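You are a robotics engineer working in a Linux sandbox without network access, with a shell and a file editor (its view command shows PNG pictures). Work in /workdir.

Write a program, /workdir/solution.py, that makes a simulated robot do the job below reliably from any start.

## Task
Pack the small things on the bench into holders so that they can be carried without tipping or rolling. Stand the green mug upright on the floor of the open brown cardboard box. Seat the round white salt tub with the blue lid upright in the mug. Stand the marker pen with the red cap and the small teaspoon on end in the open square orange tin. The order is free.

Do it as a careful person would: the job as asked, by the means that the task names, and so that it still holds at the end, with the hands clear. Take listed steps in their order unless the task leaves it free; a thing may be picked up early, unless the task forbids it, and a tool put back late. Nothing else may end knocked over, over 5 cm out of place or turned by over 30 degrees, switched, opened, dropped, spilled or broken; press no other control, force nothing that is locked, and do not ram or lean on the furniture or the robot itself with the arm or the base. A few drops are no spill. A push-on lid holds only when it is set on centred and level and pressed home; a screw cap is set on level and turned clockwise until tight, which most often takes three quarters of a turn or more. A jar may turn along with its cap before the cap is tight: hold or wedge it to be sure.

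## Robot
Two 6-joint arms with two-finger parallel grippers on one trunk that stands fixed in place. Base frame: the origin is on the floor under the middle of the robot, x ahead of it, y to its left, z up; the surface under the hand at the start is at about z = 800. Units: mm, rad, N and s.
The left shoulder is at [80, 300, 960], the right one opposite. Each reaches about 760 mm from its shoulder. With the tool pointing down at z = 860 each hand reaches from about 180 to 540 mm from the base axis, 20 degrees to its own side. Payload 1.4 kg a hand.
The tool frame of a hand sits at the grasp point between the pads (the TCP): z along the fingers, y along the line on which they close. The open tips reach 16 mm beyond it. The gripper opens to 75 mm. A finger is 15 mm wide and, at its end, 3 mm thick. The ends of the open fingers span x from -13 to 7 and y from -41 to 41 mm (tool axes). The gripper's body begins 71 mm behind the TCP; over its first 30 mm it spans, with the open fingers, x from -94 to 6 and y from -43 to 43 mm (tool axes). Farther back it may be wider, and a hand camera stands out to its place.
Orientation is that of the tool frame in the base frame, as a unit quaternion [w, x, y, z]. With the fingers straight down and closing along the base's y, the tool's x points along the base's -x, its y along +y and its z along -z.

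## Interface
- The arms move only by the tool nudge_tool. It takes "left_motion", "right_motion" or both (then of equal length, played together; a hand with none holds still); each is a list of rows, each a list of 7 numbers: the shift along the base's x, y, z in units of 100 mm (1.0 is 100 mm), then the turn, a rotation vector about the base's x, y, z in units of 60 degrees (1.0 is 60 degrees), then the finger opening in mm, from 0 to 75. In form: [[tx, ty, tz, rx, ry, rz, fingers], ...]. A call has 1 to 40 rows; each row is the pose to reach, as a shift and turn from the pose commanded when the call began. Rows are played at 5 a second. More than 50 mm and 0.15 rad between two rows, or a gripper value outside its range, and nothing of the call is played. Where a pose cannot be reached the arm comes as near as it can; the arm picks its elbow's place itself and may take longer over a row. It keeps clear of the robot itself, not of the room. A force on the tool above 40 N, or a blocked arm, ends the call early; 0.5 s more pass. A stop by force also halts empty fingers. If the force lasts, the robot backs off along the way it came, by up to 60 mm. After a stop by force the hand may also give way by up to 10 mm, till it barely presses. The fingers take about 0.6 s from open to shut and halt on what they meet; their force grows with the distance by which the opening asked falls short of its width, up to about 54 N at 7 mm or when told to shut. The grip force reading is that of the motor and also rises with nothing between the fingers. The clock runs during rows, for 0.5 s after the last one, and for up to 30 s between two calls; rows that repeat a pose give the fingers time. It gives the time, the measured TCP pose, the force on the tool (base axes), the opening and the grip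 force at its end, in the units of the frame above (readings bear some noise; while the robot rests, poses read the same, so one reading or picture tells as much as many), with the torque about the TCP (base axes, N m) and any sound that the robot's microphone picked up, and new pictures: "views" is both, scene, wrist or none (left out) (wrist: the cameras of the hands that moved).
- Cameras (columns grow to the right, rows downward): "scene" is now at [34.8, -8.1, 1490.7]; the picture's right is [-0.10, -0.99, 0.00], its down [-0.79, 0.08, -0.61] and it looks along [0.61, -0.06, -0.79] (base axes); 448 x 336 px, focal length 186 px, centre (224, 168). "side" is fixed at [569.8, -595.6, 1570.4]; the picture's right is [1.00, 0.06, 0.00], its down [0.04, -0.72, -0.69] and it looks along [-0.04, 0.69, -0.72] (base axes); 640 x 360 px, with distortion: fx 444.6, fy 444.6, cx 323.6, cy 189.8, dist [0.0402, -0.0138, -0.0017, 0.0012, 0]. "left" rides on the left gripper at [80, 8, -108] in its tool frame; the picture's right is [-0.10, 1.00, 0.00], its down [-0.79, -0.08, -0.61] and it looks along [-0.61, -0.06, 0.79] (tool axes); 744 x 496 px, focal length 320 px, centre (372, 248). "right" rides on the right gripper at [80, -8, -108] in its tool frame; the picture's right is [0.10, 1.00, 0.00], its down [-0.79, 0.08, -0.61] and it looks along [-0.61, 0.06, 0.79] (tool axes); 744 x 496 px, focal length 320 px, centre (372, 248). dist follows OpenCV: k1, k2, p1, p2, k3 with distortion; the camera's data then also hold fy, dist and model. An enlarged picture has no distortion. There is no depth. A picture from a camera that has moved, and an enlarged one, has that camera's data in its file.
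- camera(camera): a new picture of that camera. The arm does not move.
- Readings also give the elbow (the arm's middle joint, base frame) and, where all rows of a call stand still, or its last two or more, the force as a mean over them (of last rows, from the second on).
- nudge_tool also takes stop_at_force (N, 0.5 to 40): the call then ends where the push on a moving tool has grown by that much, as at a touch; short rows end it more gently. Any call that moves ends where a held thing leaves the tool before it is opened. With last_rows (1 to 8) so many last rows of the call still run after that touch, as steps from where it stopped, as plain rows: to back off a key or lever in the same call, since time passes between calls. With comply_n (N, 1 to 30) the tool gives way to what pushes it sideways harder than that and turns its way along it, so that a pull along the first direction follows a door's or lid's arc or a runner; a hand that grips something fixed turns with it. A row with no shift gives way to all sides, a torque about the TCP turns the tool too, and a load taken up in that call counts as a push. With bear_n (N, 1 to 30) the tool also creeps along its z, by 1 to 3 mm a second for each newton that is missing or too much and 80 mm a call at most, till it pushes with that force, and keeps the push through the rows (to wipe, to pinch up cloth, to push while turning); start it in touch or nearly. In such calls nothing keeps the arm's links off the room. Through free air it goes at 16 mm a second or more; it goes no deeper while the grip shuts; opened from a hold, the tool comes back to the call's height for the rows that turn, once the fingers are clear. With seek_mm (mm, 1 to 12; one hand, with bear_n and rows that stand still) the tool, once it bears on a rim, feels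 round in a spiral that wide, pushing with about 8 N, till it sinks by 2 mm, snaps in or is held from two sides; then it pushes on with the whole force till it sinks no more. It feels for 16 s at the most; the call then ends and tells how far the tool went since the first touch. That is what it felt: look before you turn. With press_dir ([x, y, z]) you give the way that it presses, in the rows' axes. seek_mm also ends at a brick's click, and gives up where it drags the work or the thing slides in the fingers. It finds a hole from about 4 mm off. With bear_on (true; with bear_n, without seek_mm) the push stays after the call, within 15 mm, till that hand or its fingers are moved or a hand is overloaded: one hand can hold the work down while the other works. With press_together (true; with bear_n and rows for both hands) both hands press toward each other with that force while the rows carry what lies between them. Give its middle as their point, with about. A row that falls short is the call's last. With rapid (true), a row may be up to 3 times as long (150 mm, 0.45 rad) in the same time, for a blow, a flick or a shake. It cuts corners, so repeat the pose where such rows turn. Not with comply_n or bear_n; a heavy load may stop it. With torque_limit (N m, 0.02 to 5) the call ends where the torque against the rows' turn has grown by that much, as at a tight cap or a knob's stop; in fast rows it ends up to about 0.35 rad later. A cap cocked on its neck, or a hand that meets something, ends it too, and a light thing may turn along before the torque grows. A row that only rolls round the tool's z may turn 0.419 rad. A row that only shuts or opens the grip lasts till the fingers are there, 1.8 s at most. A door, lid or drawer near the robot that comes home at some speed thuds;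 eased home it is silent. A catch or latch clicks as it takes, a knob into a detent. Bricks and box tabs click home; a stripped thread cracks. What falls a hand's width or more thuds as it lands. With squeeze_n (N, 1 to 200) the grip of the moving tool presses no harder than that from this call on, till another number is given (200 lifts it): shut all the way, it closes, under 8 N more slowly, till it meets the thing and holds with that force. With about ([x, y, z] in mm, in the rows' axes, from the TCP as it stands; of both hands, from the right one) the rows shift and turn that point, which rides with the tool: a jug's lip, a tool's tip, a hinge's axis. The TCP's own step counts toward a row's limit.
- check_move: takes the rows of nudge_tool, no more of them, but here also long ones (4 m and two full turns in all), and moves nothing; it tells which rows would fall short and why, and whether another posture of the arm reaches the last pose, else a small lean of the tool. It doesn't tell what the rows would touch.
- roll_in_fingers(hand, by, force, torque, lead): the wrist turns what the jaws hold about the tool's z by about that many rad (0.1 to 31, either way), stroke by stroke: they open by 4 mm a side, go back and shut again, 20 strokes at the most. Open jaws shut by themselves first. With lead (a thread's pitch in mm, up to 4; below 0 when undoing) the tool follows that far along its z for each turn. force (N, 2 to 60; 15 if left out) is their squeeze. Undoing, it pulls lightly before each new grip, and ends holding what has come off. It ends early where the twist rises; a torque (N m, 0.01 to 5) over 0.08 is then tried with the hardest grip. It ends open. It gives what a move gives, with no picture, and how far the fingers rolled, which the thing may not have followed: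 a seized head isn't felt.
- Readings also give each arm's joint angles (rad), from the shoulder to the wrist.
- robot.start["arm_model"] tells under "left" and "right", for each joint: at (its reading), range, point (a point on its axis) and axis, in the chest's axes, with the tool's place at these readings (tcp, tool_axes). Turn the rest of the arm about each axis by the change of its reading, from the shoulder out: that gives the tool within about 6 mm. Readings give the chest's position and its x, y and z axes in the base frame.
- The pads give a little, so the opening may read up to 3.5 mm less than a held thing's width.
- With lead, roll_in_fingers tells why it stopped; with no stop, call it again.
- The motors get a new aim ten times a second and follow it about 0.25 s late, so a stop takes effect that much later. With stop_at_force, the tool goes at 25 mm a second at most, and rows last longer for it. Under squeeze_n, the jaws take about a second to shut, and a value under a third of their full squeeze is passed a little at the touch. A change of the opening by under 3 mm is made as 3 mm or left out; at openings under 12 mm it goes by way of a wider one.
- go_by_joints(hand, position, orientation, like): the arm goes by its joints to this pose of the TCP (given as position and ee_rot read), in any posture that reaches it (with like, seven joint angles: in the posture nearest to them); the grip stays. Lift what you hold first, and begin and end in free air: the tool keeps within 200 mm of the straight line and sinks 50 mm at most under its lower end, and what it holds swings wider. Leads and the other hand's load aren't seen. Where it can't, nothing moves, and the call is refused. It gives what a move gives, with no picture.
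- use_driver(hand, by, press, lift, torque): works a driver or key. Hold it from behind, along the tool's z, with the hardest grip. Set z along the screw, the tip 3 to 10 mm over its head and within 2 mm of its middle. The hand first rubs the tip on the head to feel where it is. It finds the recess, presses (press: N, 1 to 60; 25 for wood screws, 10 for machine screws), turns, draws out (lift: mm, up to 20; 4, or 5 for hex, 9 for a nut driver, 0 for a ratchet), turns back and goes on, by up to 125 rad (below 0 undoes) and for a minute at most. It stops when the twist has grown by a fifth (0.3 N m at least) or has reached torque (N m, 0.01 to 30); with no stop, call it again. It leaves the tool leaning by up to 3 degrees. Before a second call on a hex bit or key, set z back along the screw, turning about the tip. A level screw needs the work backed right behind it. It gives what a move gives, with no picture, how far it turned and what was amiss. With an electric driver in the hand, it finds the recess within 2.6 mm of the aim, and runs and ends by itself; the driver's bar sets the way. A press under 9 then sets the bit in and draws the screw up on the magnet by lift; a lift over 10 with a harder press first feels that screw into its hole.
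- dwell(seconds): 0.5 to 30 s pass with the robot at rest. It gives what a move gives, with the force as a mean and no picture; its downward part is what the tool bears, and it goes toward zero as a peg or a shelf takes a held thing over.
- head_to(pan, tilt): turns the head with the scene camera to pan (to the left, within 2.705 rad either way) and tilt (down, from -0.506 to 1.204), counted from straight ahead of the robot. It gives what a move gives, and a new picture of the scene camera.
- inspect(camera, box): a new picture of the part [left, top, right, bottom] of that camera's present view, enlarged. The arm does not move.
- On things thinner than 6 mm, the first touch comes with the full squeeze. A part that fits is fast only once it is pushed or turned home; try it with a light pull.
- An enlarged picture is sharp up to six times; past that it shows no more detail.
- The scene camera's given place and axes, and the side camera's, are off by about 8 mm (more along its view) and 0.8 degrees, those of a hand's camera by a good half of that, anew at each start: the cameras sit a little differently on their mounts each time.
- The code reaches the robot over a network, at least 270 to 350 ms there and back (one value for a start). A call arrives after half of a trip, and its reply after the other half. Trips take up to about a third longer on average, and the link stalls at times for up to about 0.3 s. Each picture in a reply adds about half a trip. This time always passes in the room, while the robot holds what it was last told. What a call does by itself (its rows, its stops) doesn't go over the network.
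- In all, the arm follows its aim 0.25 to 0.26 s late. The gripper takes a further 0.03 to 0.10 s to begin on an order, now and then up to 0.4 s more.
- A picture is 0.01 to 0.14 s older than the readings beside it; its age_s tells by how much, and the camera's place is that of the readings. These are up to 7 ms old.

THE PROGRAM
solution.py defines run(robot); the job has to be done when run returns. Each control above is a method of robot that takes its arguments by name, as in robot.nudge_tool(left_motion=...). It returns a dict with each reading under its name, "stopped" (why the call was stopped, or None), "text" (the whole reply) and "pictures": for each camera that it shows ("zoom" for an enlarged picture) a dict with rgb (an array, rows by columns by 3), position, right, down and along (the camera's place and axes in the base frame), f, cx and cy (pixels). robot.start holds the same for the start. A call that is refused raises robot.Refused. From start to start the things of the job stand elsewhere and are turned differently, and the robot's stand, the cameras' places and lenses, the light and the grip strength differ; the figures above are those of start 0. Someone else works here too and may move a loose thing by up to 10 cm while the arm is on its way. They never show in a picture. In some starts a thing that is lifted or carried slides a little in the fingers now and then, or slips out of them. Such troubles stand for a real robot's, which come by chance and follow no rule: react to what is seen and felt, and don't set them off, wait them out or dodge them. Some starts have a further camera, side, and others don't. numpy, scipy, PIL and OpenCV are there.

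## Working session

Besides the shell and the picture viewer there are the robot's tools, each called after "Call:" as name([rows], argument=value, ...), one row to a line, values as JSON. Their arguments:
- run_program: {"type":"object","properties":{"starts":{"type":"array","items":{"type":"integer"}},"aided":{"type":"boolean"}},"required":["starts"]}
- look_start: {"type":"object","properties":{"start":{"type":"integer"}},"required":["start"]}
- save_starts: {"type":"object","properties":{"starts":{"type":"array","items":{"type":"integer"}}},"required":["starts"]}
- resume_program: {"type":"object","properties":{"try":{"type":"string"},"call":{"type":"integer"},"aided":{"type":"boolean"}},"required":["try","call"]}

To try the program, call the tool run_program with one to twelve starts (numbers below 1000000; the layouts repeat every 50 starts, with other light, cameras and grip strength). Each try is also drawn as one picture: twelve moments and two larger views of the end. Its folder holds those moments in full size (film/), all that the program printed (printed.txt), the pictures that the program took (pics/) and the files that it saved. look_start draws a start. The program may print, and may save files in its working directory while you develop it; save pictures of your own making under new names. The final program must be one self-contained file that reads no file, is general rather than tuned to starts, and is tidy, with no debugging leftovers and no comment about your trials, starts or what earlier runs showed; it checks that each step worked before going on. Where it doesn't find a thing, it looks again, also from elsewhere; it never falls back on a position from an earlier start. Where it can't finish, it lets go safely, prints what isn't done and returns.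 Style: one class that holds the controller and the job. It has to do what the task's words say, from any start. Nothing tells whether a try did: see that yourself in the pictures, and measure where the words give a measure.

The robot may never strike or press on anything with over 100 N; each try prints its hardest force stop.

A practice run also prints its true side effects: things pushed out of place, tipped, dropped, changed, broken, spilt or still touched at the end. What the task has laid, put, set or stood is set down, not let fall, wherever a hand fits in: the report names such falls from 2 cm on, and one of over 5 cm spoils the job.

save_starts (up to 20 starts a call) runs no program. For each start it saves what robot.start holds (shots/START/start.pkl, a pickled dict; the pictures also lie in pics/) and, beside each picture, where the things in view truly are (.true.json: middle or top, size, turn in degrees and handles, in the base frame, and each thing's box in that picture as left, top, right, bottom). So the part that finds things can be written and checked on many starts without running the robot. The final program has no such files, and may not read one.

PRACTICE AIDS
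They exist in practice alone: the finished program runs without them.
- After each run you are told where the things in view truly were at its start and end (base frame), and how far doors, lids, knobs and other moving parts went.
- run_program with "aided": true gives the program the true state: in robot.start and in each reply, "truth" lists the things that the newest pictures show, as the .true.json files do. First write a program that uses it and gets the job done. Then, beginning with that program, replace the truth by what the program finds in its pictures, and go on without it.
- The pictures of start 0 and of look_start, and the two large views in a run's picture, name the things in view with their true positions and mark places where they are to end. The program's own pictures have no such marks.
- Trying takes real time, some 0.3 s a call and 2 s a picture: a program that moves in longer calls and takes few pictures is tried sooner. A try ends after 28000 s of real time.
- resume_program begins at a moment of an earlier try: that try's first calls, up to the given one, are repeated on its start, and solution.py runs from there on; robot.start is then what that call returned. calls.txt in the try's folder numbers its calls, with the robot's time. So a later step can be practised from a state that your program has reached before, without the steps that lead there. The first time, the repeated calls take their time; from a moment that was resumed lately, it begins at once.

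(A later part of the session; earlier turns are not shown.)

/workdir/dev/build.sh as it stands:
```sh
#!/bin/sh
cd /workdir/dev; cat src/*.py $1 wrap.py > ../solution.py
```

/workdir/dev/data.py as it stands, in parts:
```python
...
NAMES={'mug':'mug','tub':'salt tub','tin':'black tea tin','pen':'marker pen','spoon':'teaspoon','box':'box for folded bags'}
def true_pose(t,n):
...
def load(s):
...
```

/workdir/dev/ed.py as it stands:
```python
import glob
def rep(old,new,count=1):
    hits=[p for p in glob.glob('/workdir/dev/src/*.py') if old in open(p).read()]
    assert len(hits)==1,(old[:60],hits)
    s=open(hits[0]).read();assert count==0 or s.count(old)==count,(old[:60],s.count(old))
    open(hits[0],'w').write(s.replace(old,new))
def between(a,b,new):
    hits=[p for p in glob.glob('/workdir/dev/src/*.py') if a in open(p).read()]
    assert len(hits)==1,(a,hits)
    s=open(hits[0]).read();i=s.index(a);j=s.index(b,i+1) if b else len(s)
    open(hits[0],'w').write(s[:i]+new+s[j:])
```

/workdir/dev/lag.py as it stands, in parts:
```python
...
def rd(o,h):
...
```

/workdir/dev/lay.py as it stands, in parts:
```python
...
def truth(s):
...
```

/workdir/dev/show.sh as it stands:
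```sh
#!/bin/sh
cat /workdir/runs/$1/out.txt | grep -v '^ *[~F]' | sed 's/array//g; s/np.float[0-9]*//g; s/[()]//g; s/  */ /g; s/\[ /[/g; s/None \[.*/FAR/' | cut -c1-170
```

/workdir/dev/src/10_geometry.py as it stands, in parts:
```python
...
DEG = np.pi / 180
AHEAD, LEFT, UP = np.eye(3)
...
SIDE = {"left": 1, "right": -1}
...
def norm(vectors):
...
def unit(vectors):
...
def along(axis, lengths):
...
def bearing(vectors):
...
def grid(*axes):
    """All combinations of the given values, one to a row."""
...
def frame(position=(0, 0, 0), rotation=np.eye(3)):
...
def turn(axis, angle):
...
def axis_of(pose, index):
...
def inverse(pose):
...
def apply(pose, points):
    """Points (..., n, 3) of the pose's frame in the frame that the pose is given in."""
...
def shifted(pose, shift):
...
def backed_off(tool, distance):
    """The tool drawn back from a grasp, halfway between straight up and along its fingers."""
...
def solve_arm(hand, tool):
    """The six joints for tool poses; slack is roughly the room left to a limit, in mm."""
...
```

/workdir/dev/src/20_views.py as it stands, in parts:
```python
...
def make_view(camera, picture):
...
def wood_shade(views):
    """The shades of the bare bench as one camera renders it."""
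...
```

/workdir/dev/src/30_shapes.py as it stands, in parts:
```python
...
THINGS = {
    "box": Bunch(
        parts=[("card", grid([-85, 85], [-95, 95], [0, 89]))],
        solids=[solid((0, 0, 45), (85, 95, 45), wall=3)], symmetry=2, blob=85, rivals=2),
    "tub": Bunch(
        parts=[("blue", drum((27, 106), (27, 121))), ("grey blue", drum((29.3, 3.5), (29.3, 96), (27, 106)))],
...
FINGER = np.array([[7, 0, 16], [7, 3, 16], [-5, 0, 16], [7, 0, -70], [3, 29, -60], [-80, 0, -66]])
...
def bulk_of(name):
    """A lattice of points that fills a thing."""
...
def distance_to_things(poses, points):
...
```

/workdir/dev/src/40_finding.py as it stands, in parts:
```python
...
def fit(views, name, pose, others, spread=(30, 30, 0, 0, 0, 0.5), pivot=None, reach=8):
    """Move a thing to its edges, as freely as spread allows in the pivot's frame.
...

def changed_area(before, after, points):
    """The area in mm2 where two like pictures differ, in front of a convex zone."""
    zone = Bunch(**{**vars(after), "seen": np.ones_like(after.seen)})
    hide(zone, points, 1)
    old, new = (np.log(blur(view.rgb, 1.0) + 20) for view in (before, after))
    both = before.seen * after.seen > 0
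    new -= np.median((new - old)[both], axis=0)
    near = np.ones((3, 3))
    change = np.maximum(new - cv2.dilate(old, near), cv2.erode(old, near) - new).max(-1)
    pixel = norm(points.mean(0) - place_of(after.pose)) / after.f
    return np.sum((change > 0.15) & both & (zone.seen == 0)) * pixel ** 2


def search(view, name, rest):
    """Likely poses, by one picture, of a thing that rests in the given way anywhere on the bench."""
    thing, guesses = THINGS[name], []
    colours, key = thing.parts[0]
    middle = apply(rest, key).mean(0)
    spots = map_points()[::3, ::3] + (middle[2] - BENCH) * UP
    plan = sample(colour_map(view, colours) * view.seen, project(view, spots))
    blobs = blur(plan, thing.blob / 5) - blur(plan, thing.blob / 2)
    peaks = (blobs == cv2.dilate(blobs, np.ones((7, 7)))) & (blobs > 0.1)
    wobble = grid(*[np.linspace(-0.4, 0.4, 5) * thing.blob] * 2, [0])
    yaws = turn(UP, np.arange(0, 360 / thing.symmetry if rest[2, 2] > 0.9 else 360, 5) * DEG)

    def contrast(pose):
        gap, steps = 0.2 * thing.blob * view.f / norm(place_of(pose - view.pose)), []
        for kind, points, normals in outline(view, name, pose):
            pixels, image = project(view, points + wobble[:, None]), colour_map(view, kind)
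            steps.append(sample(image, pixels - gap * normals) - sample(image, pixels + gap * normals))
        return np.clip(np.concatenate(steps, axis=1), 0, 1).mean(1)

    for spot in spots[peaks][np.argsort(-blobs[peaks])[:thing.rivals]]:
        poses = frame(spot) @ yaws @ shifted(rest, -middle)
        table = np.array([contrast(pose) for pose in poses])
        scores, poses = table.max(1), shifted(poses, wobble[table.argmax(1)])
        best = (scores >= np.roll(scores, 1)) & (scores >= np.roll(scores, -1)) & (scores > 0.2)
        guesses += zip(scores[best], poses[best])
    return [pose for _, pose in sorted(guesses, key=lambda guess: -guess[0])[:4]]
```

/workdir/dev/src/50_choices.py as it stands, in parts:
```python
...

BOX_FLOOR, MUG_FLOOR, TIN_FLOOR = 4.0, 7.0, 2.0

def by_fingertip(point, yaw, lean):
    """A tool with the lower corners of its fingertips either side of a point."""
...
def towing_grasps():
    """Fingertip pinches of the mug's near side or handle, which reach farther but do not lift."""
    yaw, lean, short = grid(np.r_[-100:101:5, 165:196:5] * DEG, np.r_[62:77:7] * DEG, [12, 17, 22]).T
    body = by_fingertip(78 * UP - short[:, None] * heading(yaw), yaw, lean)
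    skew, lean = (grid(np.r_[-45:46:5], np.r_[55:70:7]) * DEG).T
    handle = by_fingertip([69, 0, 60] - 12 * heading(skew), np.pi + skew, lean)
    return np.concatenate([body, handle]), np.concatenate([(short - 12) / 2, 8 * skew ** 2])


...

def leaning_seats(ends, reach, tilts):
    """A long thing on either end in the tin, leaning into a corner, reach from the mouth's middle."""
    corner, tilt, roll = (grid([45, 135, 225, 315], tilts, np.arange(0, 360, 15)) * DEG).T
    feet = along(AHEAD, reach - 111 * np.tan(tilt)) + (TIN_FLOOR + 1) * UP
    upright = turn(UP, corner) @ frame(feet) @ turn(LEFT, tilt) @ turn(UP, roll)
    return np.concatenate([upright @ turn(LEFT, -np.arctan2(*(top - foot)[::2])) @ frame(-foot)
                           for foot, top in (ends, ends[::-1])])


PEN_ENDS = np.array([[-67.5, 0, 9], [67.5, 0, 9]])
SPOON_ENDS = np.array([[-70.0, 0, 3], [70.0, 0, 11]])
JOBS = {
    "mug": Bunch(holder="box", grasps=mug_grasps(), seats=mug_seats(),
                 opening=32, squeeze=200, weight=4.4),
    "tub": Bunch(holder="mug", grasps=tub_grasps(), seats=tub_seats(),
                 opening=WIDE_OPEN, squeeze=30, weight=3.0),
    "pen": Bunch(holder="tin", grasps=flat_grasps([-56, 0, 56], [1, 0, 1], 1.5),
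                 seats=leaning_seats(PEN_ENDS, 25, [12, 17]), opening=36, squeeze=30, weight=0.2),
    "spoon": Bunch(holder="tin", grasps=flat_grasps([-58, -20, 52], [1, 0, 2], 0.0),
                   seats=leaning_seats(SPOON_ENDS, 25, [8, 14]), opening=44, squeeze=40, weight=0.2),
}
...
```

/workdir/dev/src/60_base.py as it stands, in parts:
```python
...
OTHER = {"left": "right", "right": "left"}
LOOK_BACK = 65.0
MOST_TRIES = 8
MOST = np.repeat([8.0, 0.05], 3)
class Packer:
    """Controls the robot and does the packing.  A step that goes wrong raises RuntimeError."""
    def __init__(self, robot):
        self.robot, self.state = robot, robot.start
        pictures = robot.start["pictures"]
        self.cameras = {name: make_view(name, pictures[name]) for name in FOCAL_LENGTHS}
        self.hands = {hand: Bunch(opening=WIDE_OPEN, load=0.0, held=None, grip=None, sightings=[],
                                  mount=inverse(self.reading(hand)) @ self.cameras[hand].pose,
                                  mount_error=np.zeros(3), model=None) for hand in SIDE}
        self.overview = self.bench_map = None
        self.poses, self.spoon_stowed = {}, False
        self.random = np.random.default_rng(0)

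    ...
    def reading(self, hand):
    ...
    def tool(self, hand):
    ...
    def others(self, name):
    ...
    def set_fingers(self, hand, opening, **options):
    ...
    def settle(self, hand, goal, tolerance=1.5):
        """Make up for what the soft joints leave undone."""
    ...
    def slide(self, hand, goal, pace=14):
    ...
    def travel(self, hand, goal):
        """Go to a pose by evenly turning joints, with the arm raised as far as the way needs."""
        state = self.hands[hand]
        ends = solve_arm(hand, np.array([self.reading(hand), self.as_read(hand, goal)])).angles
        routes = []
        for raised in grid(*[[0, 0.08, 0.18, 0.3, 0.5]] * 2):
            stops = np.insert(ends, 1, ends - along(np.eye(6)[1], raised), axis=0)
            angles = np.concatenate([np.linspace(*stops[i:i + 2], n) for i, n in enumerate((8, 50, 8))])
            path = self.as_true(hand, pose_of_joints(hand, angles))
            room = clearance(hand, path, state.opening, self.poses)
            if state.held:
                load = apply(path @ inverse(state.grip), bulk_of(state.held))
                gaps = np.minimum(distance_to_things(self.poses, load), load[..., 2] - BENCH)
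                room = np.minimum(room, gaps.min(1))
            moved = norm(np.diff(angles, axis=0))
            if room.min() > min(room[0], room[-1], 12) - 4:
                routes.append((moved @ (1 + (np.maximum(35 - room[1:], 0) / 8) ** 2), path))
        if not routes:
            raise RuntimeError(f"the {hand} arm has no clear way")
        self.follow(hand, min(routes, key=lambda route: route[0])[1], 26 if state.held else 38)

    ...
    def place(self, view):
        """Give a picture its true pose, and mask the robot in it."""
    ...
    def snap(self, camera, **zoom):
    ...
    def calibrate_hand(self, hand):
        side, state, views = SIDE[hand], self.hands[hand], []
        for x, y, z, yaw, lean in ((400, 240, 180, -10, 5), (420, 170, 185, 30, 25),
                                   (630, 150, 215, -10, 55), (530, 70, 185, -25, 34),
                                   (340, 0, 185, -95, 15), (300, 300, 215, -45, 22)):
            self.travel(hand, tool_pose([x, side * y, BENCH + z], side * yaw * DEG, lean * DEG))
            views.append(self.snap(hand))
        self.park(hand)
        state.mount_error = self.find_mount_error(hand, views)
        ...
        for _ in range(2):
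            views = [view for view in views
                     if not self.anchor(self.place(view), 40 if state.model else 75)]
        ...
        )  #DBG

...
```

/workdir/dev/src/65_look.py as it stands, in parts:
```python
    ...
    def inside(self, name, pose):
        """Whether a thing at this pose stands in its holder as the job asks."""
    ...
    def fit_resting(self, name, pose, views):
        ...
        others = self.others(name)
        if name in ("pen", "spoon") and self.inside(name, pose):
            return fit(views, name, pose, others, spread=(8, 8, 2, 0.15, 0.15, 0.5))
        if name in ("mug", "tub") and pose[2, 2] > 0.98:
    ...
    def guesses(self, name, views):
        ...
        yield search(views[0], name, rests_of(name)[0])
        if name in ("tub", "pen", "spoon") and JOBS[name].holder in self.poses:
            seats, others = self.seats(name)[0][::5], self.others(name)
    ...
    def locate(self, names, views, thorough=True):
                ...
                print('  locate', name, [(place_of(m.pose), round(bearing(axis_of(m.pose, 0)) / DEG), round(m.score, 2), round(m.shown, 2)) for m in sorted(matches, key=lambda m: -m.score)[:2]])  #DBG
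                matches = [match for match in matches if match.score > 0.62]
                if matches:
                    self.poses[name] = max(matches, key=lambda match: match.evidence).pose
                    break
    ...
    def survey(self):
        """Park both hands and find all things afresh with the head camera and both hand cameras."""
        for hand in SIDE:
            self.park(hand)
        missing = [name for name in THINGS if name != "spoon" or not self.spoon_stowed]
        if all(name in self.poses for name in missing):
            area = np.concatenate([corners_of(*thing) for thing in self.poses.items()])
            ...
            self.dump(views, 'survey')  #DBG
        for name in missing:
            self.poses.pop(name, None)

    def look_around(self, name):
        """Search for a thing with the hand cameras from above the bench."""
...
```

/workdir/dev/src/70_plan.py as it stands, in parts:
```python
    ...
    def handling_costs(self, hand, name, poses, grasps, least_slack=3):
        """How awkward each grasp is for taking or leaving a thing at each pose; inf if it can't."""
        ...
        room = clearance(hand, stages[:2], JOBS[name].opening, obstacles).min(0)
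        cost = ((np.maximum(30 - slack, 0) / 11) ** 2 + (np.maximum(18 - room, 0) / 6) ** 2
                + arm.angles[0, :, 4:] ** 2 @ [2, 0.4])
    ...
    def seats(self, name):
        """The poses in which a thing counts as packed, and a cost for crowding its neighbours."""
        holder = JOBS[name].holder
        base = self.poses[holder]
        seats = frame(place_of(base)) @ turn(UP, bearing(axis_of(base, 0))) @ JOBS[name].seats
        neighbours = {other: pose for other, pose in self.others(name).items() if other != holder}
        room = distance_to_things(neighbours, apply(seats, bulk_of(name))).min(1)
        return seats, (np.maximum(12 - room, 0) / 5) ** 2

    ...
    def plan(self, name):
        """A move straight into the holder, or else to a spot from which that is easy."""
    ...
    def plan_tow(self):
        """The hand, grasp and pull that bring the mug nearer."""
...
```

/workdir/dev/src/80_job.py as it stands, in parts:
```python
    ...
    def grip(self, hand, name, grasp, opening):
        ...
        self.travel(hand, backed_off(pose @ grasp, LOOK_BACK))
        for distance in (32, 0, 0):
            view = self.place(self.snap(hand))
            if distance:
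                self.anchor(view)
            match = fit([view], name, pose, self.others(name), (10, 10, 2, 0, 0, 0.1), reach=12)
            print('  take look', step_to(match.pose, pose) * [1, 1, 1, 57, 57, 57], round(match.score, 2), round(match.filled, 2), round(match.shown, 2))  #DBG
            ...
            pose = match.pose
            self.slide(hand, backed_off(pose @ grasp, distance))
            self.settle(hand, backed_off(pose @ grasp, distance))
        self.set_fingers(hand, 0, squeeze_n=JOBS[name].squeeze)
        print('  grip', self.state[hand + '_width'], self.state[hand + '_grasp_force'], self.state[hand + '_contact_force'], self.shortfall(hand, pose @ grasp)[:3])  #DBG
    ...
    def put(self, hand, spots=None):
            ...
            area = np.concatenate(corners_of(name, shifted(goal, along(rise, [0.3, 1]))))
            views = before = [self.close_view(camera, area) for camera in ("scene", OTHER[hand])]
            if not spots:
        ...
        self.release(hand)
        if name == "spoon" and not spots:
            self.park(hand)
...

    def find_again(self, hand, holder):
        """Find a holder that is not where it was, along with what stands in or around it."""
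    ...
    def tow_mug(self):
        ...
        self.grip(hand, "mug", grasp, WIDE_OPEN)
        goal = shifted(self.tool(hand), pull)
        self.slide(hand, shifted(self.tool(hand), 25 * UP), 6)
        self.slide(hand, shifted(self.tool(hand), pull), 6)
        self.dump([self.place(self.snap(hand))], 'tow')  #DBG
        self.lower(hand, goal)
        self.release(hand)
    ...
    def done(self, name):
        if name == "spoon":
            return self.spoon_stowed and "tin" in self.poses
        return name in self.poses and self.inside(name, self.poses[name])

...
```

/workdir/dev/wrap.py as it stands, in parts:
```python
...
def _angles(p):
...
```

```bash
cd /workdir/dev && python3 - <<'E'
from ed import *
rep('''min(room[0], room[-1], 12) - 4''','''min(room[0], room[-1], 15) - 7''')
# seats in the tin
between('''def leaning_seats(''','''PEN_ENDS =''','''def tin_seats(ends):
    """A long thing on either end in the tin, with its foot and its top somewhere on a diagonal."""
    corner, roll, low, high = grid(np.r_[45:360:90] * DEG, np.r_[:360:15] * DEG,
                                   [-14, 0, 12, 21], [0, 12, 22]).T
    feet = along(AHEAD, low) + TIN_FLOOR * UP
    upright = turn(UP, corner) @ frame(feet) @ turn(LEFT, (high - low) / 110) @ turn(UP, roll)
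    return np.concatenate([upright[high >= low] @ turn(LEFT, -np.arctan2(*(top - foot)[::2])) @ frame(-foot)
                           for foot, top in (ends, ends[::-1])])


''')
rep('4.0, 7.0, 2.0','4.0, 7.0, 6.0')
rep('leaning_seats(PEN_ENDS, 25, [12, 17])','tin_seats(PEN_ENDS)')
rep('leaning_seats(SPOON_ENDS, 25, [8, 14])','tin_seats(SPOON_ENDS)')
rep('''        holder = JOBS[name].holder
        base = self.poses[holder]
''','''        base = self.poses[JOBS[name].holder]
''')
rep('''        neighbours = {other: pose for other, pose in self.others(name).items() if other != holder}
        room = distance_to_things(neighbours, apply(seats, bulk_of(name))).min(1)
        return seats, (np.maximum(12 - room, 0) / 5) ** 2''','''        way_down = apply(seats, bulk_of(name)) + along(UP, [[[0]], [[35]], [[70]]])
        room = distance_to_things(self.others(name), way_down).min(axis=(0, 2))
        return seats, (np.maximum(12 - room, 0) / 5) ** 2''')
# towing
rep('''np.r_[62:77:7] * DEG, [12, 17, 22]).T
    body = by_fingertip(78 * UP''','''np.r_[62:78:5] * DEG, [17, 21]).T
    body = by_fingertip(84 * UP''')
rep('(short - 12) / 2, 8 * skew ** 2','(short - 13) / 2, 8 * skew ** 2')
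rep('(np.maximum(30 - slack, 0) / 11) ** 2','(np.maximum(30 - slack, 0) / 8) ** 2')
rep('''        goal = shifted(self.tool(hand), pull)
        self.slide(hand, shifted(self.tool(hand), 25 * UP), 6)
        self.slide(hand, shifted(self.tool(hand), pull), 6)
''','''        goal = shifted(self.tool(hand), pull)
        relief = 30 - 0.3 * norm(apply(grasp, FINGER)[0, :2])
        self.slide(hand, shifted(self.tool(hand), relief * UP + 4 * unit(pull)), 6)
        self.slide(hand, shifted(self.tool(hand), pull), 6)
''')
# approach
rep('''        for distance in (32, 0, 0):
            view = self.place(self.snap(hand))
            if distance:
''','''        for distances in ([45, 32], [22, 14], [7, 0], [0]):
            view = self.place(self.snap(hand))
            if distances[0] > 20:
''')
rep('''            self.slide(hand, backed_off(pose @ grasp, distance))
            self.settle(hand, backed_off(pose @ grasp, distance))
''','''            for distance in distances:
                self.settle(hand, backed_off(pose @ grasp, distance), 1.5 + distance / 20)
''')
rep('(10, 10, 2, 0, 0, 0.1), reach=12)','(10, 10, 3, 0, 0, 0.1), reach=12)')
# things in the tin
between('def changed_area(','def search(','')
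between('''        if name == "spoon" and not spots:''','''    def find_again''','\n')
rep('views = before = [','views = [')
rep('self.poses, self.spoon_stowed = {}, False','self.poses = {}')
rep('''        if name == "spoon":
            return self.spoon_stowed and "tin" in self.poses
''','')
rep('''        missing = [name for name in THINGS if name != "spoon" or not self.spoon_stowed]
''','''        missing = list(THINGS)
''')
rep('''        for name in missing:
            self.poses.pop(name, None)
''','''        for name in missing:
            if name not in SLENDER or not self.done(name):
                self.poses.pop(name, None)
''')
rep('''        """Park both hands and find all things afresh with the head camera and both hand cameras."""''','''        """Park both hands and find all things afresh with the head camera and both hand cameras.

        Little shows of a slender thing in the tin.  One that was stood in it counts as still there
        if the tin has kept its place and the thing is nowhere on the bench.
        """''')
rep('''if name in ("pen", "spoon") and self.inside(name, pose):
            return fit(views, name, pose, others, spread=(8, 8, 2, 0.15, 0.15, 0.5))''','''if name in SLENDER and self.inside(name, pose):
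            return fit(views, name, pose, others, spread=(12, 12, 2, 0.2, 0.2, 0.5), reach=14)''')
rep('''if name in ("tub", "pen", "spoon") and JOBS''','''if name in ("tub", "pen") and JOBS''')
rep('''                matches = [match for match in matches if match.score > 0.62]
''','''                matches = [match for match in matches
                           if match.score > (0.45 if self.inside(name, match.pose) else 0.62)]
''')
rep('''LOOK_BACK = 65.0
''','''SLENDER = ("pen", "spoon")
LOOK_BACK = 65.0
''')
E
./build.sh
cat > plantest.py <<'E'
import sys,time;sys.path.insert(0,'/workdir/dev')
from data import *
from lay import truth
def ang(p):
    c=axis_of(p,1);return '%.0f'%(np.arctan2(-p[2,0],-p[2,2])/DEG)
names=sys.argv[1].split(',')
for s in map(int,sys.argv[2:]):
    st=pickle.load(open(f'/workdir/shots/{s}/start.pkl','rb'));job=Packer(Bunch(start=st));T=truth(s)
    if any(m not in T for m in NAMES.values()): print(s,'incomplete');continue
    job.poses={n:true_pose(T[m],n) for n,m in NAMES.items()}
    v=job.overview=job.cameras['scene'];v.wood=wood_shade([v])
    t=time.time();o=f'{s:2d}'
    for n in names:
        o+=f' | {n}'
        if n=='mug' and job.poses[n][0,3]>690:
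            try:
                h,g,pull=job.plan_tow();o+=f' (tow {h[0]} {ang(job.poses[n]@g)} r{norm(apply(g,FINGER)[0,:2]):.0f} s{solve_arm(h,job.poses[n]@g).slack:.0f})'
            except RuntimeError: o+=' (no tow)'
        for k in range(3):
            m=job.plan(n)
            if m.cost==np.inf: o+=' INF';break
            g,c=m.spots or job.seats(n)
            c=c+job.handling_costs(m.hand,n,g,m.grasp[None])[:,0]
            o+=f" {m.hand[0].upper()}{m.cost:.0f} {ang(job.poses[n]@m.grasp)} s{solve_arm(m.hand,job.poses[n]@m.grasp).slack:.0f}"+(' >' if m.spots else (f" x{m.grasp[0,3]:.0f} {ang(g[c.argmin()]@m.grasp)}" if n in SLENDER else ''))
            job.poses[n]=g[c.argmin()]
            if not m.spots: break
    print(o,f'{time.time()-t:.0f}s',flush=True)
E
(python3 plantest.py mug,pen,spoon 3 7 31 20 5 23 > /tmp/a &  python3 plantest.py mug,pen,spoon 2 17 35 0 24 37 > /tmp/b; wait); cat /tmp/a /tmp/b
```

```text
 3 | mug (tow r 69 r59 s11) INF | pen R2 -7 s49 x-57 83 | spoon R10 0 s52 x52 86 2s
 7 | mug (tow l 77 r17 s15) INF | pen L3 -14 s29 x-58 69 | spoon R7 0 s57 x-58 93 2s
31 | mug (tow r 77 r17 s20) INF | pen L10 21 s29 > R3 -14 s61 x58 69 | spoon L12 -21 s23 x55 66 3s
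20 | mug (tow r 67 r17 s40) INF | pen L8 21 s144 > R2 -14 s54 x-58 76 | spoon R15 14 s67 > R9 0 s45 x-58 93 5s
 5 | mug (tow l 67 r17 s40) INF | pen L3 -7 s32 x-57 76 | spoon R9 -21 s109 x-61 72 2s
23 | mug (tow r 62 r57 s50) R22 66 s11 > L1 50 s30 | pen L2 -7 s75 x-57 76 | spoon R8 -14 s97 x-60 80 3s
 2 | mug (tow l 62 r17 s35) L13 66 s15 | pen R8 35 s77 x-60 -41 | spoon R8 0 s89 x52 87 2s
17 | mug (tow l 55 r59 s37) L14 66 s14 | pen L2 -7 s82 x-57 76 | spoon R9 0 s116 x52 87 2s
35 | mug (tow r 62 r17 s38) R16 66 s22 > L1 50 s56 | pen R2 0 s76 x56 83 | spoon R8 -14 s63 x-60 79 2s
 0 | mug (tow r 62 r17 s49) R15 66 s30 > L3 58 s74 | pen L3 -21 s29 x59 62 | spoon R14 42 s146 x57 -44 3s
24 | mug (tow r 62 r17 s50) R13 66 s35 > L1 50 s120 | pen L2 -7 s40 x-57 76 | spoon R11 -28 s94 x-62 65 3s
37 | mug (tow r 62 r60 s38) R16 66 s25 > L1 50 s63 | pen L2 -7 s57 x-57 76 | spoon R10 0 s35 x-58 93 2s
```

Call:
run_program(starts=[31,7,0,3])

```text
start 31: the program ran to its end; ended at 872 s after 629 calls; force stops 0; side effects: none; picture: runs/019_start31/film.png
truly, at the start (base frame, mm): mug middle [804.0, -62.0, 847.0], turned -28.0 degrees; salt tub middle [422.0, 235.0, 861.0], turned -22.0 degrees; marker pen middle [553.0, 82.0, 809.0], turned 129.0 degrees; black tea tin middle [527.0, -131.0, 856.0], turned -10.0 degrees; teaspoon middle [374.0, -154.0, 807.0], turned -178.0 degrees; rubber stamp middle [630.0, -590.0, 839.0], turned -90.0 degrees; flour scoop middle [760.0, -445.0, 821.0], turned 0.0 degrees; lid middle [780.0, -280.0, 809.0], turned -90.0 degrees; left packing bench drawer middle [623.0, 88.0, 672.0], slid to 0.0 (shut 0.0, open 620.0); box for folded bags middle [740.0, 209.0, 845.0], turned 11.0 degrees; right packing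 bench drawer middle [623.0, -628.0, 672.0], slid to 0.0 (shut 0.0, open 620.0)
truly, at the end (base frame, mm): mug middle [815.0, -21.0, 847.0], turned -90.0 degrees; salt tub middle [422.0, 235.0, 861.0], turned -22.0 degrees; marker pen middle [485.0, -166.0, 871.0], turned -61.0 degrees; black tea tin middle [498.0, -186.0, 856.0], turned -11.0 degrees; teaspoon middle [515.0, -211.0, 873.0], turned 126.0 degrees
truly, parts that move: left packing bench drawer slides from 0 (shut) to 620 (open) mm: 0 at the start, 0 to 0 on the way, 0 at the end; right packing bench drawer slides from 0 (shut) to 620 (open) mm: 0 at the start, 0 to 0 on the way, 0 at the end

start 7: the program ran to its end; ended at 734 s after 558 calls; force stops 0; side effects: none; picture: runs/019_start7/film.png
truly, at the start (base frame, mm): mug middle [765.0, -19.0, 847.0], turned -119.0 degrees; bag box top [734.0, 351.0, 804.0], turned 163.0 degrees; salt tub middle [338.0, 289.0, 861.0], turned -137.0 degrees; marker pen middle [442.0, 71.0, 809.0], turned 26.0 degrees; black tea tin middle [542.0, -67.0, 856.0], turned -2.0 degrees; teaspoon middle [383.0, -77.0, 807.0], turned -99.0 degrees; rubber stamp middle [630.0, -490.0, 839.0], turned -90.0 degrees; left packing bench drawer middle [623.0, 188.0, 672.0], slid to 0.0 (shut 0.0, open 620.0); box for folded bags middle [734.0, 351.0, 845.0], turned 163.0 degrees; flour scoop middle [760.0, -345.0, 821.0], turned 0.0 degrees; right packing bench drawer middle [623.0, -528.0, 672.0], slid to 0.0 (shut 0.0, open 620.0); ink pad middle [640.0, -620.0, 808.0], turned -90.0 degrees; lid middle [780.0, -180.0, 809.0], turned -90.0 degrees
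truly, at the end (base frame, mm): mug middle [712.0, 326.0, 851.0], turned -23.0 degrees; salt tub middle [699.0, 331.0, 872.0], turned -102.0 degrees; marker pen middle [538.0, -58.0, 871.0], turned -50.0 degrees; black tea tin middle [542.0, -67.0, 856.0], turned -2.0 degrees; teaspoon middle [527.0, -84.0, 874.0], turned 45.0 degrees; rubber stamp middle [630.0, -490.0, 839.0], turned -90.0 degrees
truly, parts that move: left packing bench drawer slides from 0 (shut) to 620 (open) mm: 0 at the start, 0 to 0 on the way, 0 at the end; right packing bench drawer slides from 0 (shut) to 620 (open) mm: 0 at the start, 0 to 0 on the way, 0 at the end; price checker switch turns from -7 (shut) to 7 (open) degrees: -7 at the start, -7 to -7 on the way, -7 at the end; spray bottle trigger turns from 0 (shut) to 20 (open) degrees: -0 at the start, -0 to -0 on the way, -0 at the end

start 0: the program ran to its end; ended at 511 s after 382 calls; force stops 0; side effects: none; picture: runs/019_start0/film.png
truly, at the start (base frame, mm): mug middle [713.0, -25.0, 847.0], turned 79.0 degrees; bag box top [719.0, 260.0, 804.0], turned -63.0 degrees; salt tub middle [417.0, 206.0, 861.0], turned 164.0 degrees; marker pen middle [508.0, 200.0, 809.0], turned 112.0 degrees; black tea tin middle [438.0, -27.0, 856.0], turned 5.0 degrees; teaspoon middle [620.0, -196.0, 807.0], turned -168.0 degrees; box for folded bags middle [719.0, 260.0, 845.0], turned -63.0 degrees; rubber stamp middle [680.0, -490.0, 839.0], turned -90.0 degrees; left packing bench drawer middle [673.0, 188.0, 672.0], slid to 0.0 (shut 0.0, open 620.0); right packing bench drawer middle [673.0, -528.0, 672.0], slid to 0.0 (shut 0.0, open 620.0); flour scoop middle [810.0, -345.0, 821.0], turned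 0.0 degrees; ink pad middle [690.0, -620.0, 808.0], turned -90.0 degrees
truly, at the end (base frame, mm): mug middle [681.0, 256.0, 851.0], turned 155.0 degrees; bag box top [719.0, 260.0, 804.0], turned -63.0 degrees; salt tub middle [700.0, 247.0, 872.0], turned 162.0 degrees; marker pen middle [446.0, -43.0, 870.0], turned -33.0 degrees; black tea tin middle [434.0, -34.0, 856.0], turned 10.0 degrees; teaspoon middle [434.0, -50.0, 873.0], turned -7.0 degrees
truly, parts that move: left packing bench drawer slides from 0 (shut) to 620 (open) mm: 0 at the start, 0 to 0 on the way, 0 at the end; right packing bench drawer slides from 0 (shut) to 620 (open) mm: 0 at the start, 0 to 0 on the way, 0 at the end

start 3: the program ran to its end; ended at 552 s after 405 calls; force stops 0; side effects: none; picture: runs/019_start3/film.png
truly, at the start (base frame, mm): mug middle [763.0, -5.0, 847.0], turned -154.0 degrees; bag box top [590.0, 336.0, 804.0], turned 74.0 degrees; salt tub middle [412.0, 265.0, 861.0], turned 122.0 degrees; marker pen middle [396.0, 27.0, 809.0], turned -42.0 degrees; black tea tin middle [540.0, -98.0, 856.0], turned 117.0 degrees; teaspoon middle [457.0, -234.0, 807.0], turned -37.0 degrees; box for folded bags middle [590.0, 336.0, 845.0], turned 74.0 degrees; rubber stamp middle [680.0, -490.0, 839.0], turned -90.0 degrees; right packing bench drawer middle [673.0, -528.0, 672.0], slid to 0.0 (shut 0.0, open 620.0); flour scoop middle [810.0, -345.0, 821.0], turned 0.0 degrees; ink pad middle [690.0, -620.0, 808.0], turned -90.0 degrees; left packing bench drawer middle [673.0, 188.0, 672.0], slid to 0.0 (shut 0.0, open 620.0)
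truly, at the end (base frame, mm): mug middle [586.0, 327.0, 851.0], turned -74.0 degrees; salt tub middle [585.0, 344.0, 872.0], turned 136.0 degrees; marker pen middle [528.0, -90.0, 871.0], turned 9.0 degrees; black tea tin middle [539.0, -98.0, 856.0], turned 117.0 degrees; teaspoon middle [566.0, -104.0, 874.0], turned -16.0 degrees; box for folded bags middle [590.0, 336.0, 845.0], turned 74.0 degrees
truly, parts that move: right packing bench drawer slides from 0 (shut) to 620 (open) mm: 0 at the start, 0 to 0 on the way, 0 at the end; left packing bench drawer slides from 0 (shut) to 620 (open) mm: 0 at the start, 0 to 0 on the way, 0 at the end
```

```bash
cd /workdir/dev && python3 sum.py 019
```

```text
0: mug R 13.4 relay -6/66 @68 | mug L 1.2 -31/50 @116 | tub L 6.4 1/70 @198 | pen L 2.9 111/-14 @249 | spoon R 12.8 12/42 @301 | All is packed.
3: TOW L -17/69 @58 | mug L 6.4 -8/66 @93 | tub L 6.4 -6/62 @159 | pen R 4.2 139/0 @219 | spoon R 9.9 -36/7 @274 | Trouble: the spoon is not where it was. | spoon R 8.6 -25/0 @326 | All is packed.
7: TOW L -23/77 @56 | Trouble: the fingers missed the mug. | TOW R 25/69 @85 | TOW R 40/62 @131 | pen L 3.1 -154/-21 @168 | spoon R 8.8 82/0 @226 | Trouble: the spoon is not where it was. | spoon R 8.3 82/0 @264 | mug R 11.2 relay 9/58 @338 | mug L 2.8 -67/58 @407 | tub L 7.7 -33/62 @484 | All is packed.
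31: TOW R 16/72 @75 | Trouble: the fingers missed the mug. | TOW R 13/72 @108 | Trouble: the fingers missed the mug. | TOW R 17/72 @139 | Trouble: the fingers missed the mug. | pen L 8.2 relay -52/21 @177 | pen L 1.9 30 @229 | spoon R 11.1 relay 1/42 @288 | spoon L 4.4 60/-5/-1 @330 | Trouble: the fingers missed the spoon. | spoon L 4.5 59/-5/-1 @357 | TOW R 20/72 @439 | Trouble: the fingers missed the mug. | TOW R 20/77 @495 | Trouble: the fingers missed the mug. | Trouble: no hand can get at the mug. | Trouble: no hand can get at the mug. | Trouble: no hand can get at the mug. | Not done: the mug is not in the box; the tub is not in the mug.
```

```bash
cd /workdir/dev && ./show.sh 019_start31 | grep -v 'locate [btps]' | sed -n '6,32p' | cut -c1-110; ./show.sh 019_start7 | grep -v 'locate [btps]\|lower' | sed -n '6,26p'| cut -c1-110; python3 lag.py 019_start31 right 76 97 | sed 's/  */ /g'; python3 mont.py /tmp/m.jpg 2 600 $(ls ../runs/019_start31/*take*.jpg | sed -n '3,4p') $(ls ../runs/019_start7/*take*.jpg | sed -n '3,4p')
```

```text
park anchor True
 locate mug [[785.5, -65.8, 800. ], -28, 1.0, 1.0, [785.5, -65.8, 800. ], -28, 1.0, 1.0]
 locate mug [[785.5, -65.9, 800. ], -29, 0.76, 3.0]
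TOW right [-21.3 -21.3 95.6] 16/72/0 [-83.1 17.8 0. ] call 75
 take look [-3.9 2.6 -0.3 0. 0. 0.4] 0.67 0.91 0.65
 take look [3.3 -2. 0.9 0. 0. 0.6] 1.0 0.98 0.69
 take look [4.7 -3.7 0.3 0. 0. -0.6] 1.0 0.99 0.75
 take look [5. -2.5 0.6 0. 0. -1.5] 1.0 1.0 0.78
 grip 0.0 46.4 [-5.2, -3.2, 1.0] [3. -5.3 -0.8]
Trouble: the fingers missed the mug.
 locate mug [[784.6, -64.1, 800. ], -32, 0.76, 3.0]
TOW right [-21.3 -21.3 95.6] 13/72/0 [-83.2 17.6 0. ] call 108
 take look [-3.9 1.5 -0.5 0. 0. 0.5] 1.0 0.96 0.58
 take look [3.7 -3.8 1. 0. 0. 0.1] 1.0 0.99 0.69
 take look [5.4 -4. 0.3 0. 0. -0.5] 1.0 1.0 0.74
 take look [4.5 -1.6 0.2 0. 0. -0.8] 1.0 1.0 0.77
 grip 0.0 44.1 [-2.7, -1.5, 0.9] [-0.7 1. -1.6]
Trouble: the fingers missed the mug.
 locate mug [[786.8, -65.1, 800. ], -28, 0.77, 3.0]
TOW right [-21.3 -21.3 95.6] 17/72/0 [-83.1 17.8 0. ] call 139
 take look [-3.4 2.6 0.3 0. 0. 0.5] 1.0 0.98 0.61
 take look [2.7 -1.7 0.8 0. 0. 0.2] 1.0 0.99 0.71
 take look [6. -4.4 -0.1 0. 0. -0.7] 1.0 0.99 0.75
 take look [4.3 -2.3 0.1 0. 0. -1.5] 1.0 1.0 0.74
 grip 0.0 45.8 [-4.9, -1.7, 0.4] [2.4 -8.7 0.8]
Trouble: the fingers missed the mug.
 locate mug [[787.8, -51.4, 800. ], -55, 0.76, 2.95]
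park anchor True
 locate mug [[769.8, 0.3, 800. ], -118, 0.95, 1.0, [769.8, 0.3, 800. ], -118, 0.95, 1.0]
 locate mug [[769.8, 0.3, 800. ], -118, 0.77, 3.0]
TOW left [3.1 -34.9 94.4] -23/77/0 [-78.3 33.1 0. ] call 56
 take look [-1. -1.4 2.6 0. 0. 0.1] 0.96 0.91 0.57
 take look [-0.7 -0.6 -1.5 0. 0. -0.3] 0.93 0.85 0.73
 take look [0.2 1.8 -0. 0. 0. 0.4] 0.92 0.85 0.8
 take look [1.4 -0.3 -0.3 0. 0. -1.1] 0.91 0.85 0.78
 grip 0.0 44.3 [-7.2, 3.6, 0.9] [-0.8 0.1 -1.1]
Trouble: the fingers missed the mug.
 locate mug [[789.5, -7.4, 800. ], -125, 0.76, 3.0]
TOW right [69.4 -0.2 72.3] 25/69/0 [-68. -51. -0.] call 85
 take look [1.6 1.7 1.6 0. 0. -0.2] 1.0 0.99 0.83
 take look [-1.3 -8.2 5.6 0. 0. -0.5] 1.0 0.99 0.91
 take look [0. -5.5 2.3 0. 0. -0.4] 1.0 0.98 0.89
 take look [-1.6 -1.1 2.3 0. 0. -0. ] 1.0 0.96 0.88
 grip 14.0 57.1 [4.3, 1.0, 0.2] [-0.2 0.2 2.3]
 unloaded [678.4 -129.3 872.2]
 opened [685.6 -127.1 885.4]
 locate mug [[725.9, -69.6, 800. ], -115, 0.79, 3.0]
TOW right [67.9 0.5 73.7] 40/62/0 [-80.3 -27.8 -0. ] call 131
77 1 dcmd [ 0 21 -8 -4 3 0] dq [ 0 25 3 -4 0 1] lag [ 1 9 -2 -2 1 2] 
78 1 dcmd [ 1 30 -21 -6 7 1] dq [ 0 32 -23 0 6 1] lag [ 2 7 0 -7 2 1] 
79 1 dcmd [ 0 38 -36 -5 2 0] dq [ -1 36 -35 -2 -1 -2] lag [ 3 9 -1 -10 5 2] 
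80 1 dcmd [ 1 17 -16 -4 4 1] dq [ -2 20 -23 -3 10 0] lag [ 6 6 7 -10 -1 3] 
82 1 dcmd [ -4 42 -51 12 10 -4] dq [ -2 34 -33 -1 2 2] lag [ 4 14 -12 3 7 -3] 
83 1 dcmd [ -3 14 -25 14 8 -6] dq [ -2 14 -25 7 14 -7] lag [ 3 14 -12 10 2 -2] 
84 1 dcmd [-1 2 -4 8 -3 0] dq [-1 4 -9 12 -3 0] lag [ 2 13 -8 6 1 -3] 
85 1 dcmd [ -1 27 -29 2 -1 -1] dq [ -2 28 -30 4 -1 0] lag [ 2 11 -7 3 2 -4] 
87 1 dcmd [ -4 44 -65 19 -5 1] dq [ -4 45 -70 24 -2 0] lag [ 2 11 -2 -3 -1 -3] 
88 1 dcmd [-1 6 -6 -2 -3 1] dq [-1 4 -1 -3 3 1] lag [ 3 13 -7 -1 -6 -3] 
89 1 dcmd [ 0 30 -40 8 -5 0] dq [ 0 31 -40 5 -15 -2] lag [ 3 12 -7 1 3 0] 
90 1 dcmd [ 0 4 -5 3 7 2] dq [ 0 1 1 -1 1 -2] lag [ 4 15 -13 6 9 3] 
91 1 dcmd [ 0 3 -6 4 6 3] dq [ 0 3 -5 2 0 3] lag [ 4 15 -15 8 15 3] 
92 1 dcmd [ 0 1 -2 2 6 1] dq [-1 5 -9 2 3 1] lag [ 6 11 -8 8 19 3] 
93 1 dcmd [ 2 -4 5 0 4 0] dq [ 1 -1 -7 13 1 0] lag [ 7 8 4 -5 21 3] 
95 1 dcmd [ 2 18 -33 12 -19 8] dq [ -2 12 -22 5 -5 4] lag [10 14 -8 2 7 7] 
96 5 dcmd [0 0 0 0 0 0] dq [ 7 0 -1 0 8 3] lag [ 4 14 -7 2 -1 4] 
```

View /tmp/m.jpg

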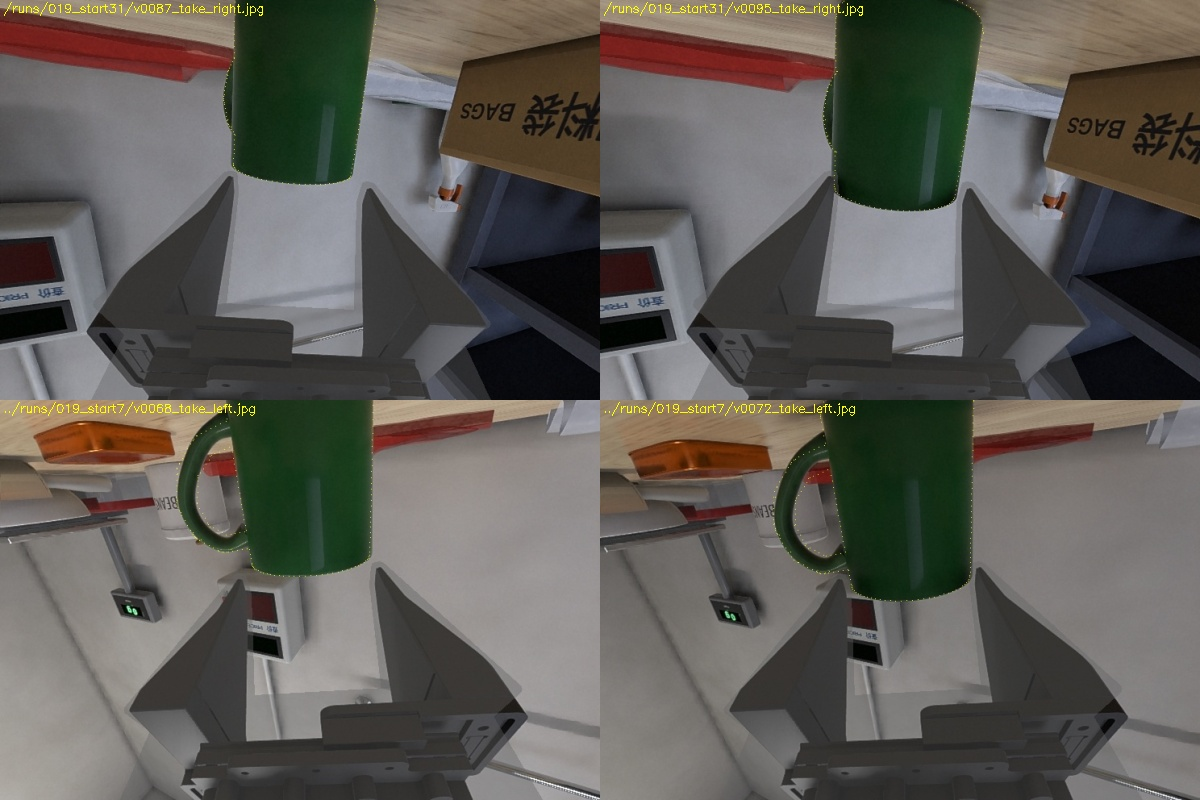

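```bash
cd /workdir/dev && cat > /tmp/d.py <<'E'
import sys,glob,re;sys.path.insert(0,'/workdir/dev')
from data import *
from lag import rd
np.set_printoptions(precision=1,suppress=True,linewidth=200)
for run,h,p,yaw,me in (('019_start31','right',[790,-68,800],-29,[8,-.6,2]),('019_start7','left',[770,0,800],-118,None)):
    L=pickle.load(open(f'/workdir/runs/{run}/log.pkl','rb'))
    print([l for l in open(f'/workdir/runs/{run}/out.txt') if l.startswith(h+' mount')])
    def V(i):
        q=dict(L[i][2]['pictures'][h]);q['rgb']=cv2.imdecode(q['rgb'],1);return make_view(h,q)
    wood=wood_shade([V(i) for i in range(1,60) if L[i][0]=='camera' and L[i][1]['camera']==h][:6])
    ids=[int(re.search(r'v(\d+)_take',f).group(1))-1 for f in sorted(glob.glob(f'/workdir/runs/{run}/*take*'))[:4]]
    T=rd(L[ids[-1]-1][2],h);tip=apply(T,FINGER)[0];f=axis_of(T,2)*[1,1,0]
    pose=frame(tip+17*unit(f)-84*UP)@turn(UP,yaw*DEG)
    for i in ids[::-1]:
        v=V(i);v.wood=wood;v.doubt=0.01
        for k in range(4):
            m=fit([v],'mug',pose,{},(20,20,20,.1,.1,.1),frame(apply(pose,84*UP[None])[0]),reach=10);pose=m.pose
        T=rd(L[i-1][2],h);c=apply(pose,84*UP[None])[0]
        print(i,'centre',c,'tilt',axis_of(pose,2)[:2]/DEG,round(m.score,2),'tip',apply(T,FINGER)[0],'rel',(c-apply(T,FINGER)[0])@turn(UP,bearing(f))[:3,:3])
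E
python3 /tmp/d.py
```

```text
['right mount [ 8.  -0.6  2. ] unmatched []\n']
94 centre [786.3 -56.5 921.6] tilt [-5.3 -4.8] 1.0 tip [767.1 -59.5 911.6] rel [19.4 -2.6 10. ]
86 centre [781.9 -53.5 921.8] tilt [-5.8 -4.9] 1.0 tip [753.2 -58.1 922. ] rel [28.9 -3.8 -0.1]
81 centre [779.5 -48.7 923. ] tilt [-5.1 -4.8] 1.0 tip [741.7 -59.8 937.5] rel [ 39.4  -0.2 -14.5]
76 centre [777.3 -45.3 922.9] tilt [-1.  -3.3] 0.99 tip [729.3 -65.  975.8] rel [ 51.6   5.2 -52.9]
['left mount [ 3.1 -4.4 -0.8] unmatched []\n']
71 centre [775.7  -4.1 893.6] tilt [-2.5 -2.5] 0.91 tip [751.9   0.7 889.8] rel [23.9  4.3  3.8]
67 centre [775.   -2.7 894. ] tilt [-2.3 -2.4] 0.92 tip [744.3   2.5 900.6] rel [30.5  6.5 -6.6]
63 centre [775.4  -2.9 893.4] tilt [-1.6 -2.3] 0.93 tip [735.4   7.6 919.2] rel [ 41.    5.  -25.8]
57 centre [777.8  -0.3 894.9] tilt [-0.5 -2.6] 0.96 tip [715.8  19.6 944.2] rel [ 65.    4.4 -49.3]
```

```bash
cd /workdir/dev && python3 - <<'E' > /tmp/t.py
import sys;sys.path.insert(0,'/workdir/dev')
from data import *
L=pickle.load(open('/workdir/runs/019_start31/log.pkl','rb'));h='right'
def V(i):
    q=dict(L[i][2]['pictures'][h]);q['rgb']=cv2.imdecode(q['rgb'],1);return make_view(h,q)
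print('WOOD=np.array(',wood_shade([V(i) for i in range(1,60) if L[i][0]=='camera' and L[i][1]['camera']==h][:6]).tolist(),',np.float32)')
E
cat >> /tmp/t.py <<'E'
def run(robot):
    j=Packer.__new__(Packer);j.robot=robot;j.state=robot.start;h='right';j.poses={}
    j.hands={h:Bunch(opening=75,load=0,held=None,model=None) for h in SIDE}
    st=Bunch(pose=frame([782,-53.5,921.8])@turn(LEFT,-5.5*DEG)@turn(AHEAD,4.8*DEG)@frame(-84*UP)@turn(UP,-29*DEG))
    def look(tag):
        v=make_view(h,robot.camera(camera=h)['pictures'][h]);v.wood=WOOD;v.doubt=.01;T=j.reading(h)
        for k in range(3):
            m=fit([v],'mug',st.pose,{},(20,20,20,.1,.1,.1),frame(apply(st.pose,84*UP[None])[0]),reach=10);st.pose=m.pose
        j.dump([v],tag,{'mug':st.pose})
        P=shifted(st.pose,T[:3,:3]@[8,-.6,2]);G=inverse(P)@T;yaw=bearing(axis_of(G,2));G=turn(UP,-yaw)@G
        print(tag,'tip',apply(G,FINGER)[0],_angles(G),'tilt',axis_of(P,2)[:2]/DEG,j.state[h+'_width'],j.state[h+'_grasp_force'],j.state[h+'_contact_force'],'slack',solve_arm(h,T).slack.round(1))
        return P@turn(UP,yaw)
    for short,sq in ((19,6),(16,6),(13,6)):
        for d in (8,0,0):
            P=look('a');j.settle(h,P@by_fingertip(np.array([-short-d,0,84]),0,75*DEG),1.2)
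        look('b');j.set_fingers(h,55,squeeze_n=sq);j.set_fingers(h,55);look('c');j.set_fingers(h,50,squeeze_n=25);look('d');j.set_fingers(h,75)
E
./build.sh /tmp/t.py
```

```text
(no output)
```

Call:
resume_program(try="019_start31", call=85)

```text
start 31: the program ran to its end; ended at 176 s after 39 calls; force stops 0; side effects: mug is still touched; picture: runs/020_start31/film.png
truly, at the start (base frame, mm): mug middle [804.0, -62.0, 847.0], turned -28.0 degrees; salt tub middle [422.0, 235.0, 861.0], turned -22.0 degrees; marker pen middle [553.0, 82.0, 809.0], turned 129.0 degrees; black tea tin middle [527.0, -131.0, 856.0], turned -10.0 degrees; teaspoon middle [374.0, -154.0, 807.0], turned -178.0 degrees; rubber stamp middle [630.0, -590.0, 839.0], turned -90.0 degrees; flour scoop middle [760.0, -445.0, 821.0], turned 0.0 degrees; lid middle [780.0, -280.0, 809.0], turned -90.0 degrees; left packing bench drawer middle [623.0, 88.0, 672.0], slid to 0.0 (shut 0.0, open 620.0); box for folded bags middle [740.0, 209.0, 845.0], turned 11.0 degrees; right packing bench drawer middle [623.0, -628.0, 672.0], slid to 0.0 (shut 0.0, open 620.0)
truly, at the end (base frame, mm): mug middle [810.0, -59.0, 850.0], turned -31.0 degrees; salt tub middle [422.0, 235.0, 861.0], turned -22.0 degrees; marker pen middle [553.0, 82.0, 809.0], turned 129.0 degrees; black tea tin middle [498.0, -186.0, 856.0], turned -11.0 degrees; teaspoon middle [374.0, -154.0, 807.0], turned -178.0 degrees; lid middle [780.0, -280.0, 809.0], turned -90.0 degrees; box for folded bags middle [740.0, 209.0, 845.0], turned 11.0 degrees; left packing bench drawer middle [623.0, 88.0, 672.0], slid to 0.0 (shut 0.0, open 620.0); plastic bag middle [1011.0, -201.0, 812.0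], its own corners [[943.0, -378.0, 820.0], [1102.0, -367.0, 824.0], [1057.0, 11.0, 811.0], [937.0, 8.0, 817.0]], 68% lying open; plastic bag middle [958.0, 258.0, 813.0], its own corners [[878.0, 61.0, 800.0], [1077.0, 81.0, 818.0], [995.0, 504.0, 810.0], [860.0, 479.0, 804.0]], 71% lying open; flour scoop middle [760.0, -445.0, 821.0], turned 0.0 degrees
truly, parts that move: left packing bench drawer slides from 0 (shut) to 620 (open) mm: 0 at the start, 0 to 0 on the way, 0 at the end; right packing bench drawer slides from 0 (shut) to 620 (open) mm: 0 at the start, 0 to 0 on the way, 0 at the end
CRASH 5 (right hand): the held thing left the tool; the commanded pose is now the measured one)
```

```bash
cd /workdir/dev && ./show.sh 020_start31 | uniq | head -50
```

```text
a tip [-27.7 4.2 95.6] -0/70/0 tilt [-5.8 -4.8] 75.0 0.1 [-8.1, -2.8, 0.0] slack 35.9
a tip [-24. 0.1 83.2] 0/75/-0 tilt [-5.6 -5.2] 75.0 0.0 [-0.3, 0.0, 2.5] slack 45.3
a tip [-20.2 1.2 84.8] -0/75/0 tilt [-5.5 -5.1] 75.0 0.0 [1.0, 0.5, 0.9] slack 39.4
b tip [-18.7 0.5 85.8] -0/75/0 tilt [-5.3 -4.8] 75.0 0.1 [0.2, 0.7, 0.4] slack 37.5
c tip [-28.9 -0. 79.6] 0/82/-2 tilt [1.4 -4.5] 54.9 0.8 [-5.5, -1.7, 0.9] slack 37.4
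d tip [-30.1 -0.3 79.3] 0/83/-1 tilt [1.9 -3.9] 51.1 0.4 [-4.1, -1.3, 1.6] slack 37.3
a tip [-18.5 -1. 86.1] -0/75/0 tilt [-5.3 -4.8] 75.0 0.2 [-3.7, -1.0, 0.2] slack 37.5
a tip [-21.4 -1.1 87.8] 0/75/-0 tilt [-5.5 -5. ] 75.0 0.1 [3.3, 1.2, -1.6] slack 41.7
a tip [-16.2 1.2 87. ] -0/75/0 tilt [-5.6 -4.9] 75.0 0.1 [-10.9, -4.3, 2.1] slack 35.0
b tip [-15.8 1.6 83.9] 0/75/-0 tilt [-5.7 -5. ] 75.0 0.1 [-6.3, -2.4, 2.2] slack 35.1
!! 39 stopped in row 5 right hand: the held thing left the tool; the commanded pose is now the measured one []
Traceback most recent call last:
 try: _runp
 look'b';j.set_fingersh,55,squeeze_n=sq;j.set_fingersh,55;look'c';j.set_fingersh,50,squeeze_n=25;look'd';j.set_fingersh,75
 self.nudgehand, np.zeros5, 6, **options
 raise RuntimeErrorf"the {hand} arm was stopped {stopped}"
RuntimeError: the right arm was stopped stopped in row 5 right hand: the held thing left the tool; the commanded pose is now the measured one
cpu 1.898752607
```

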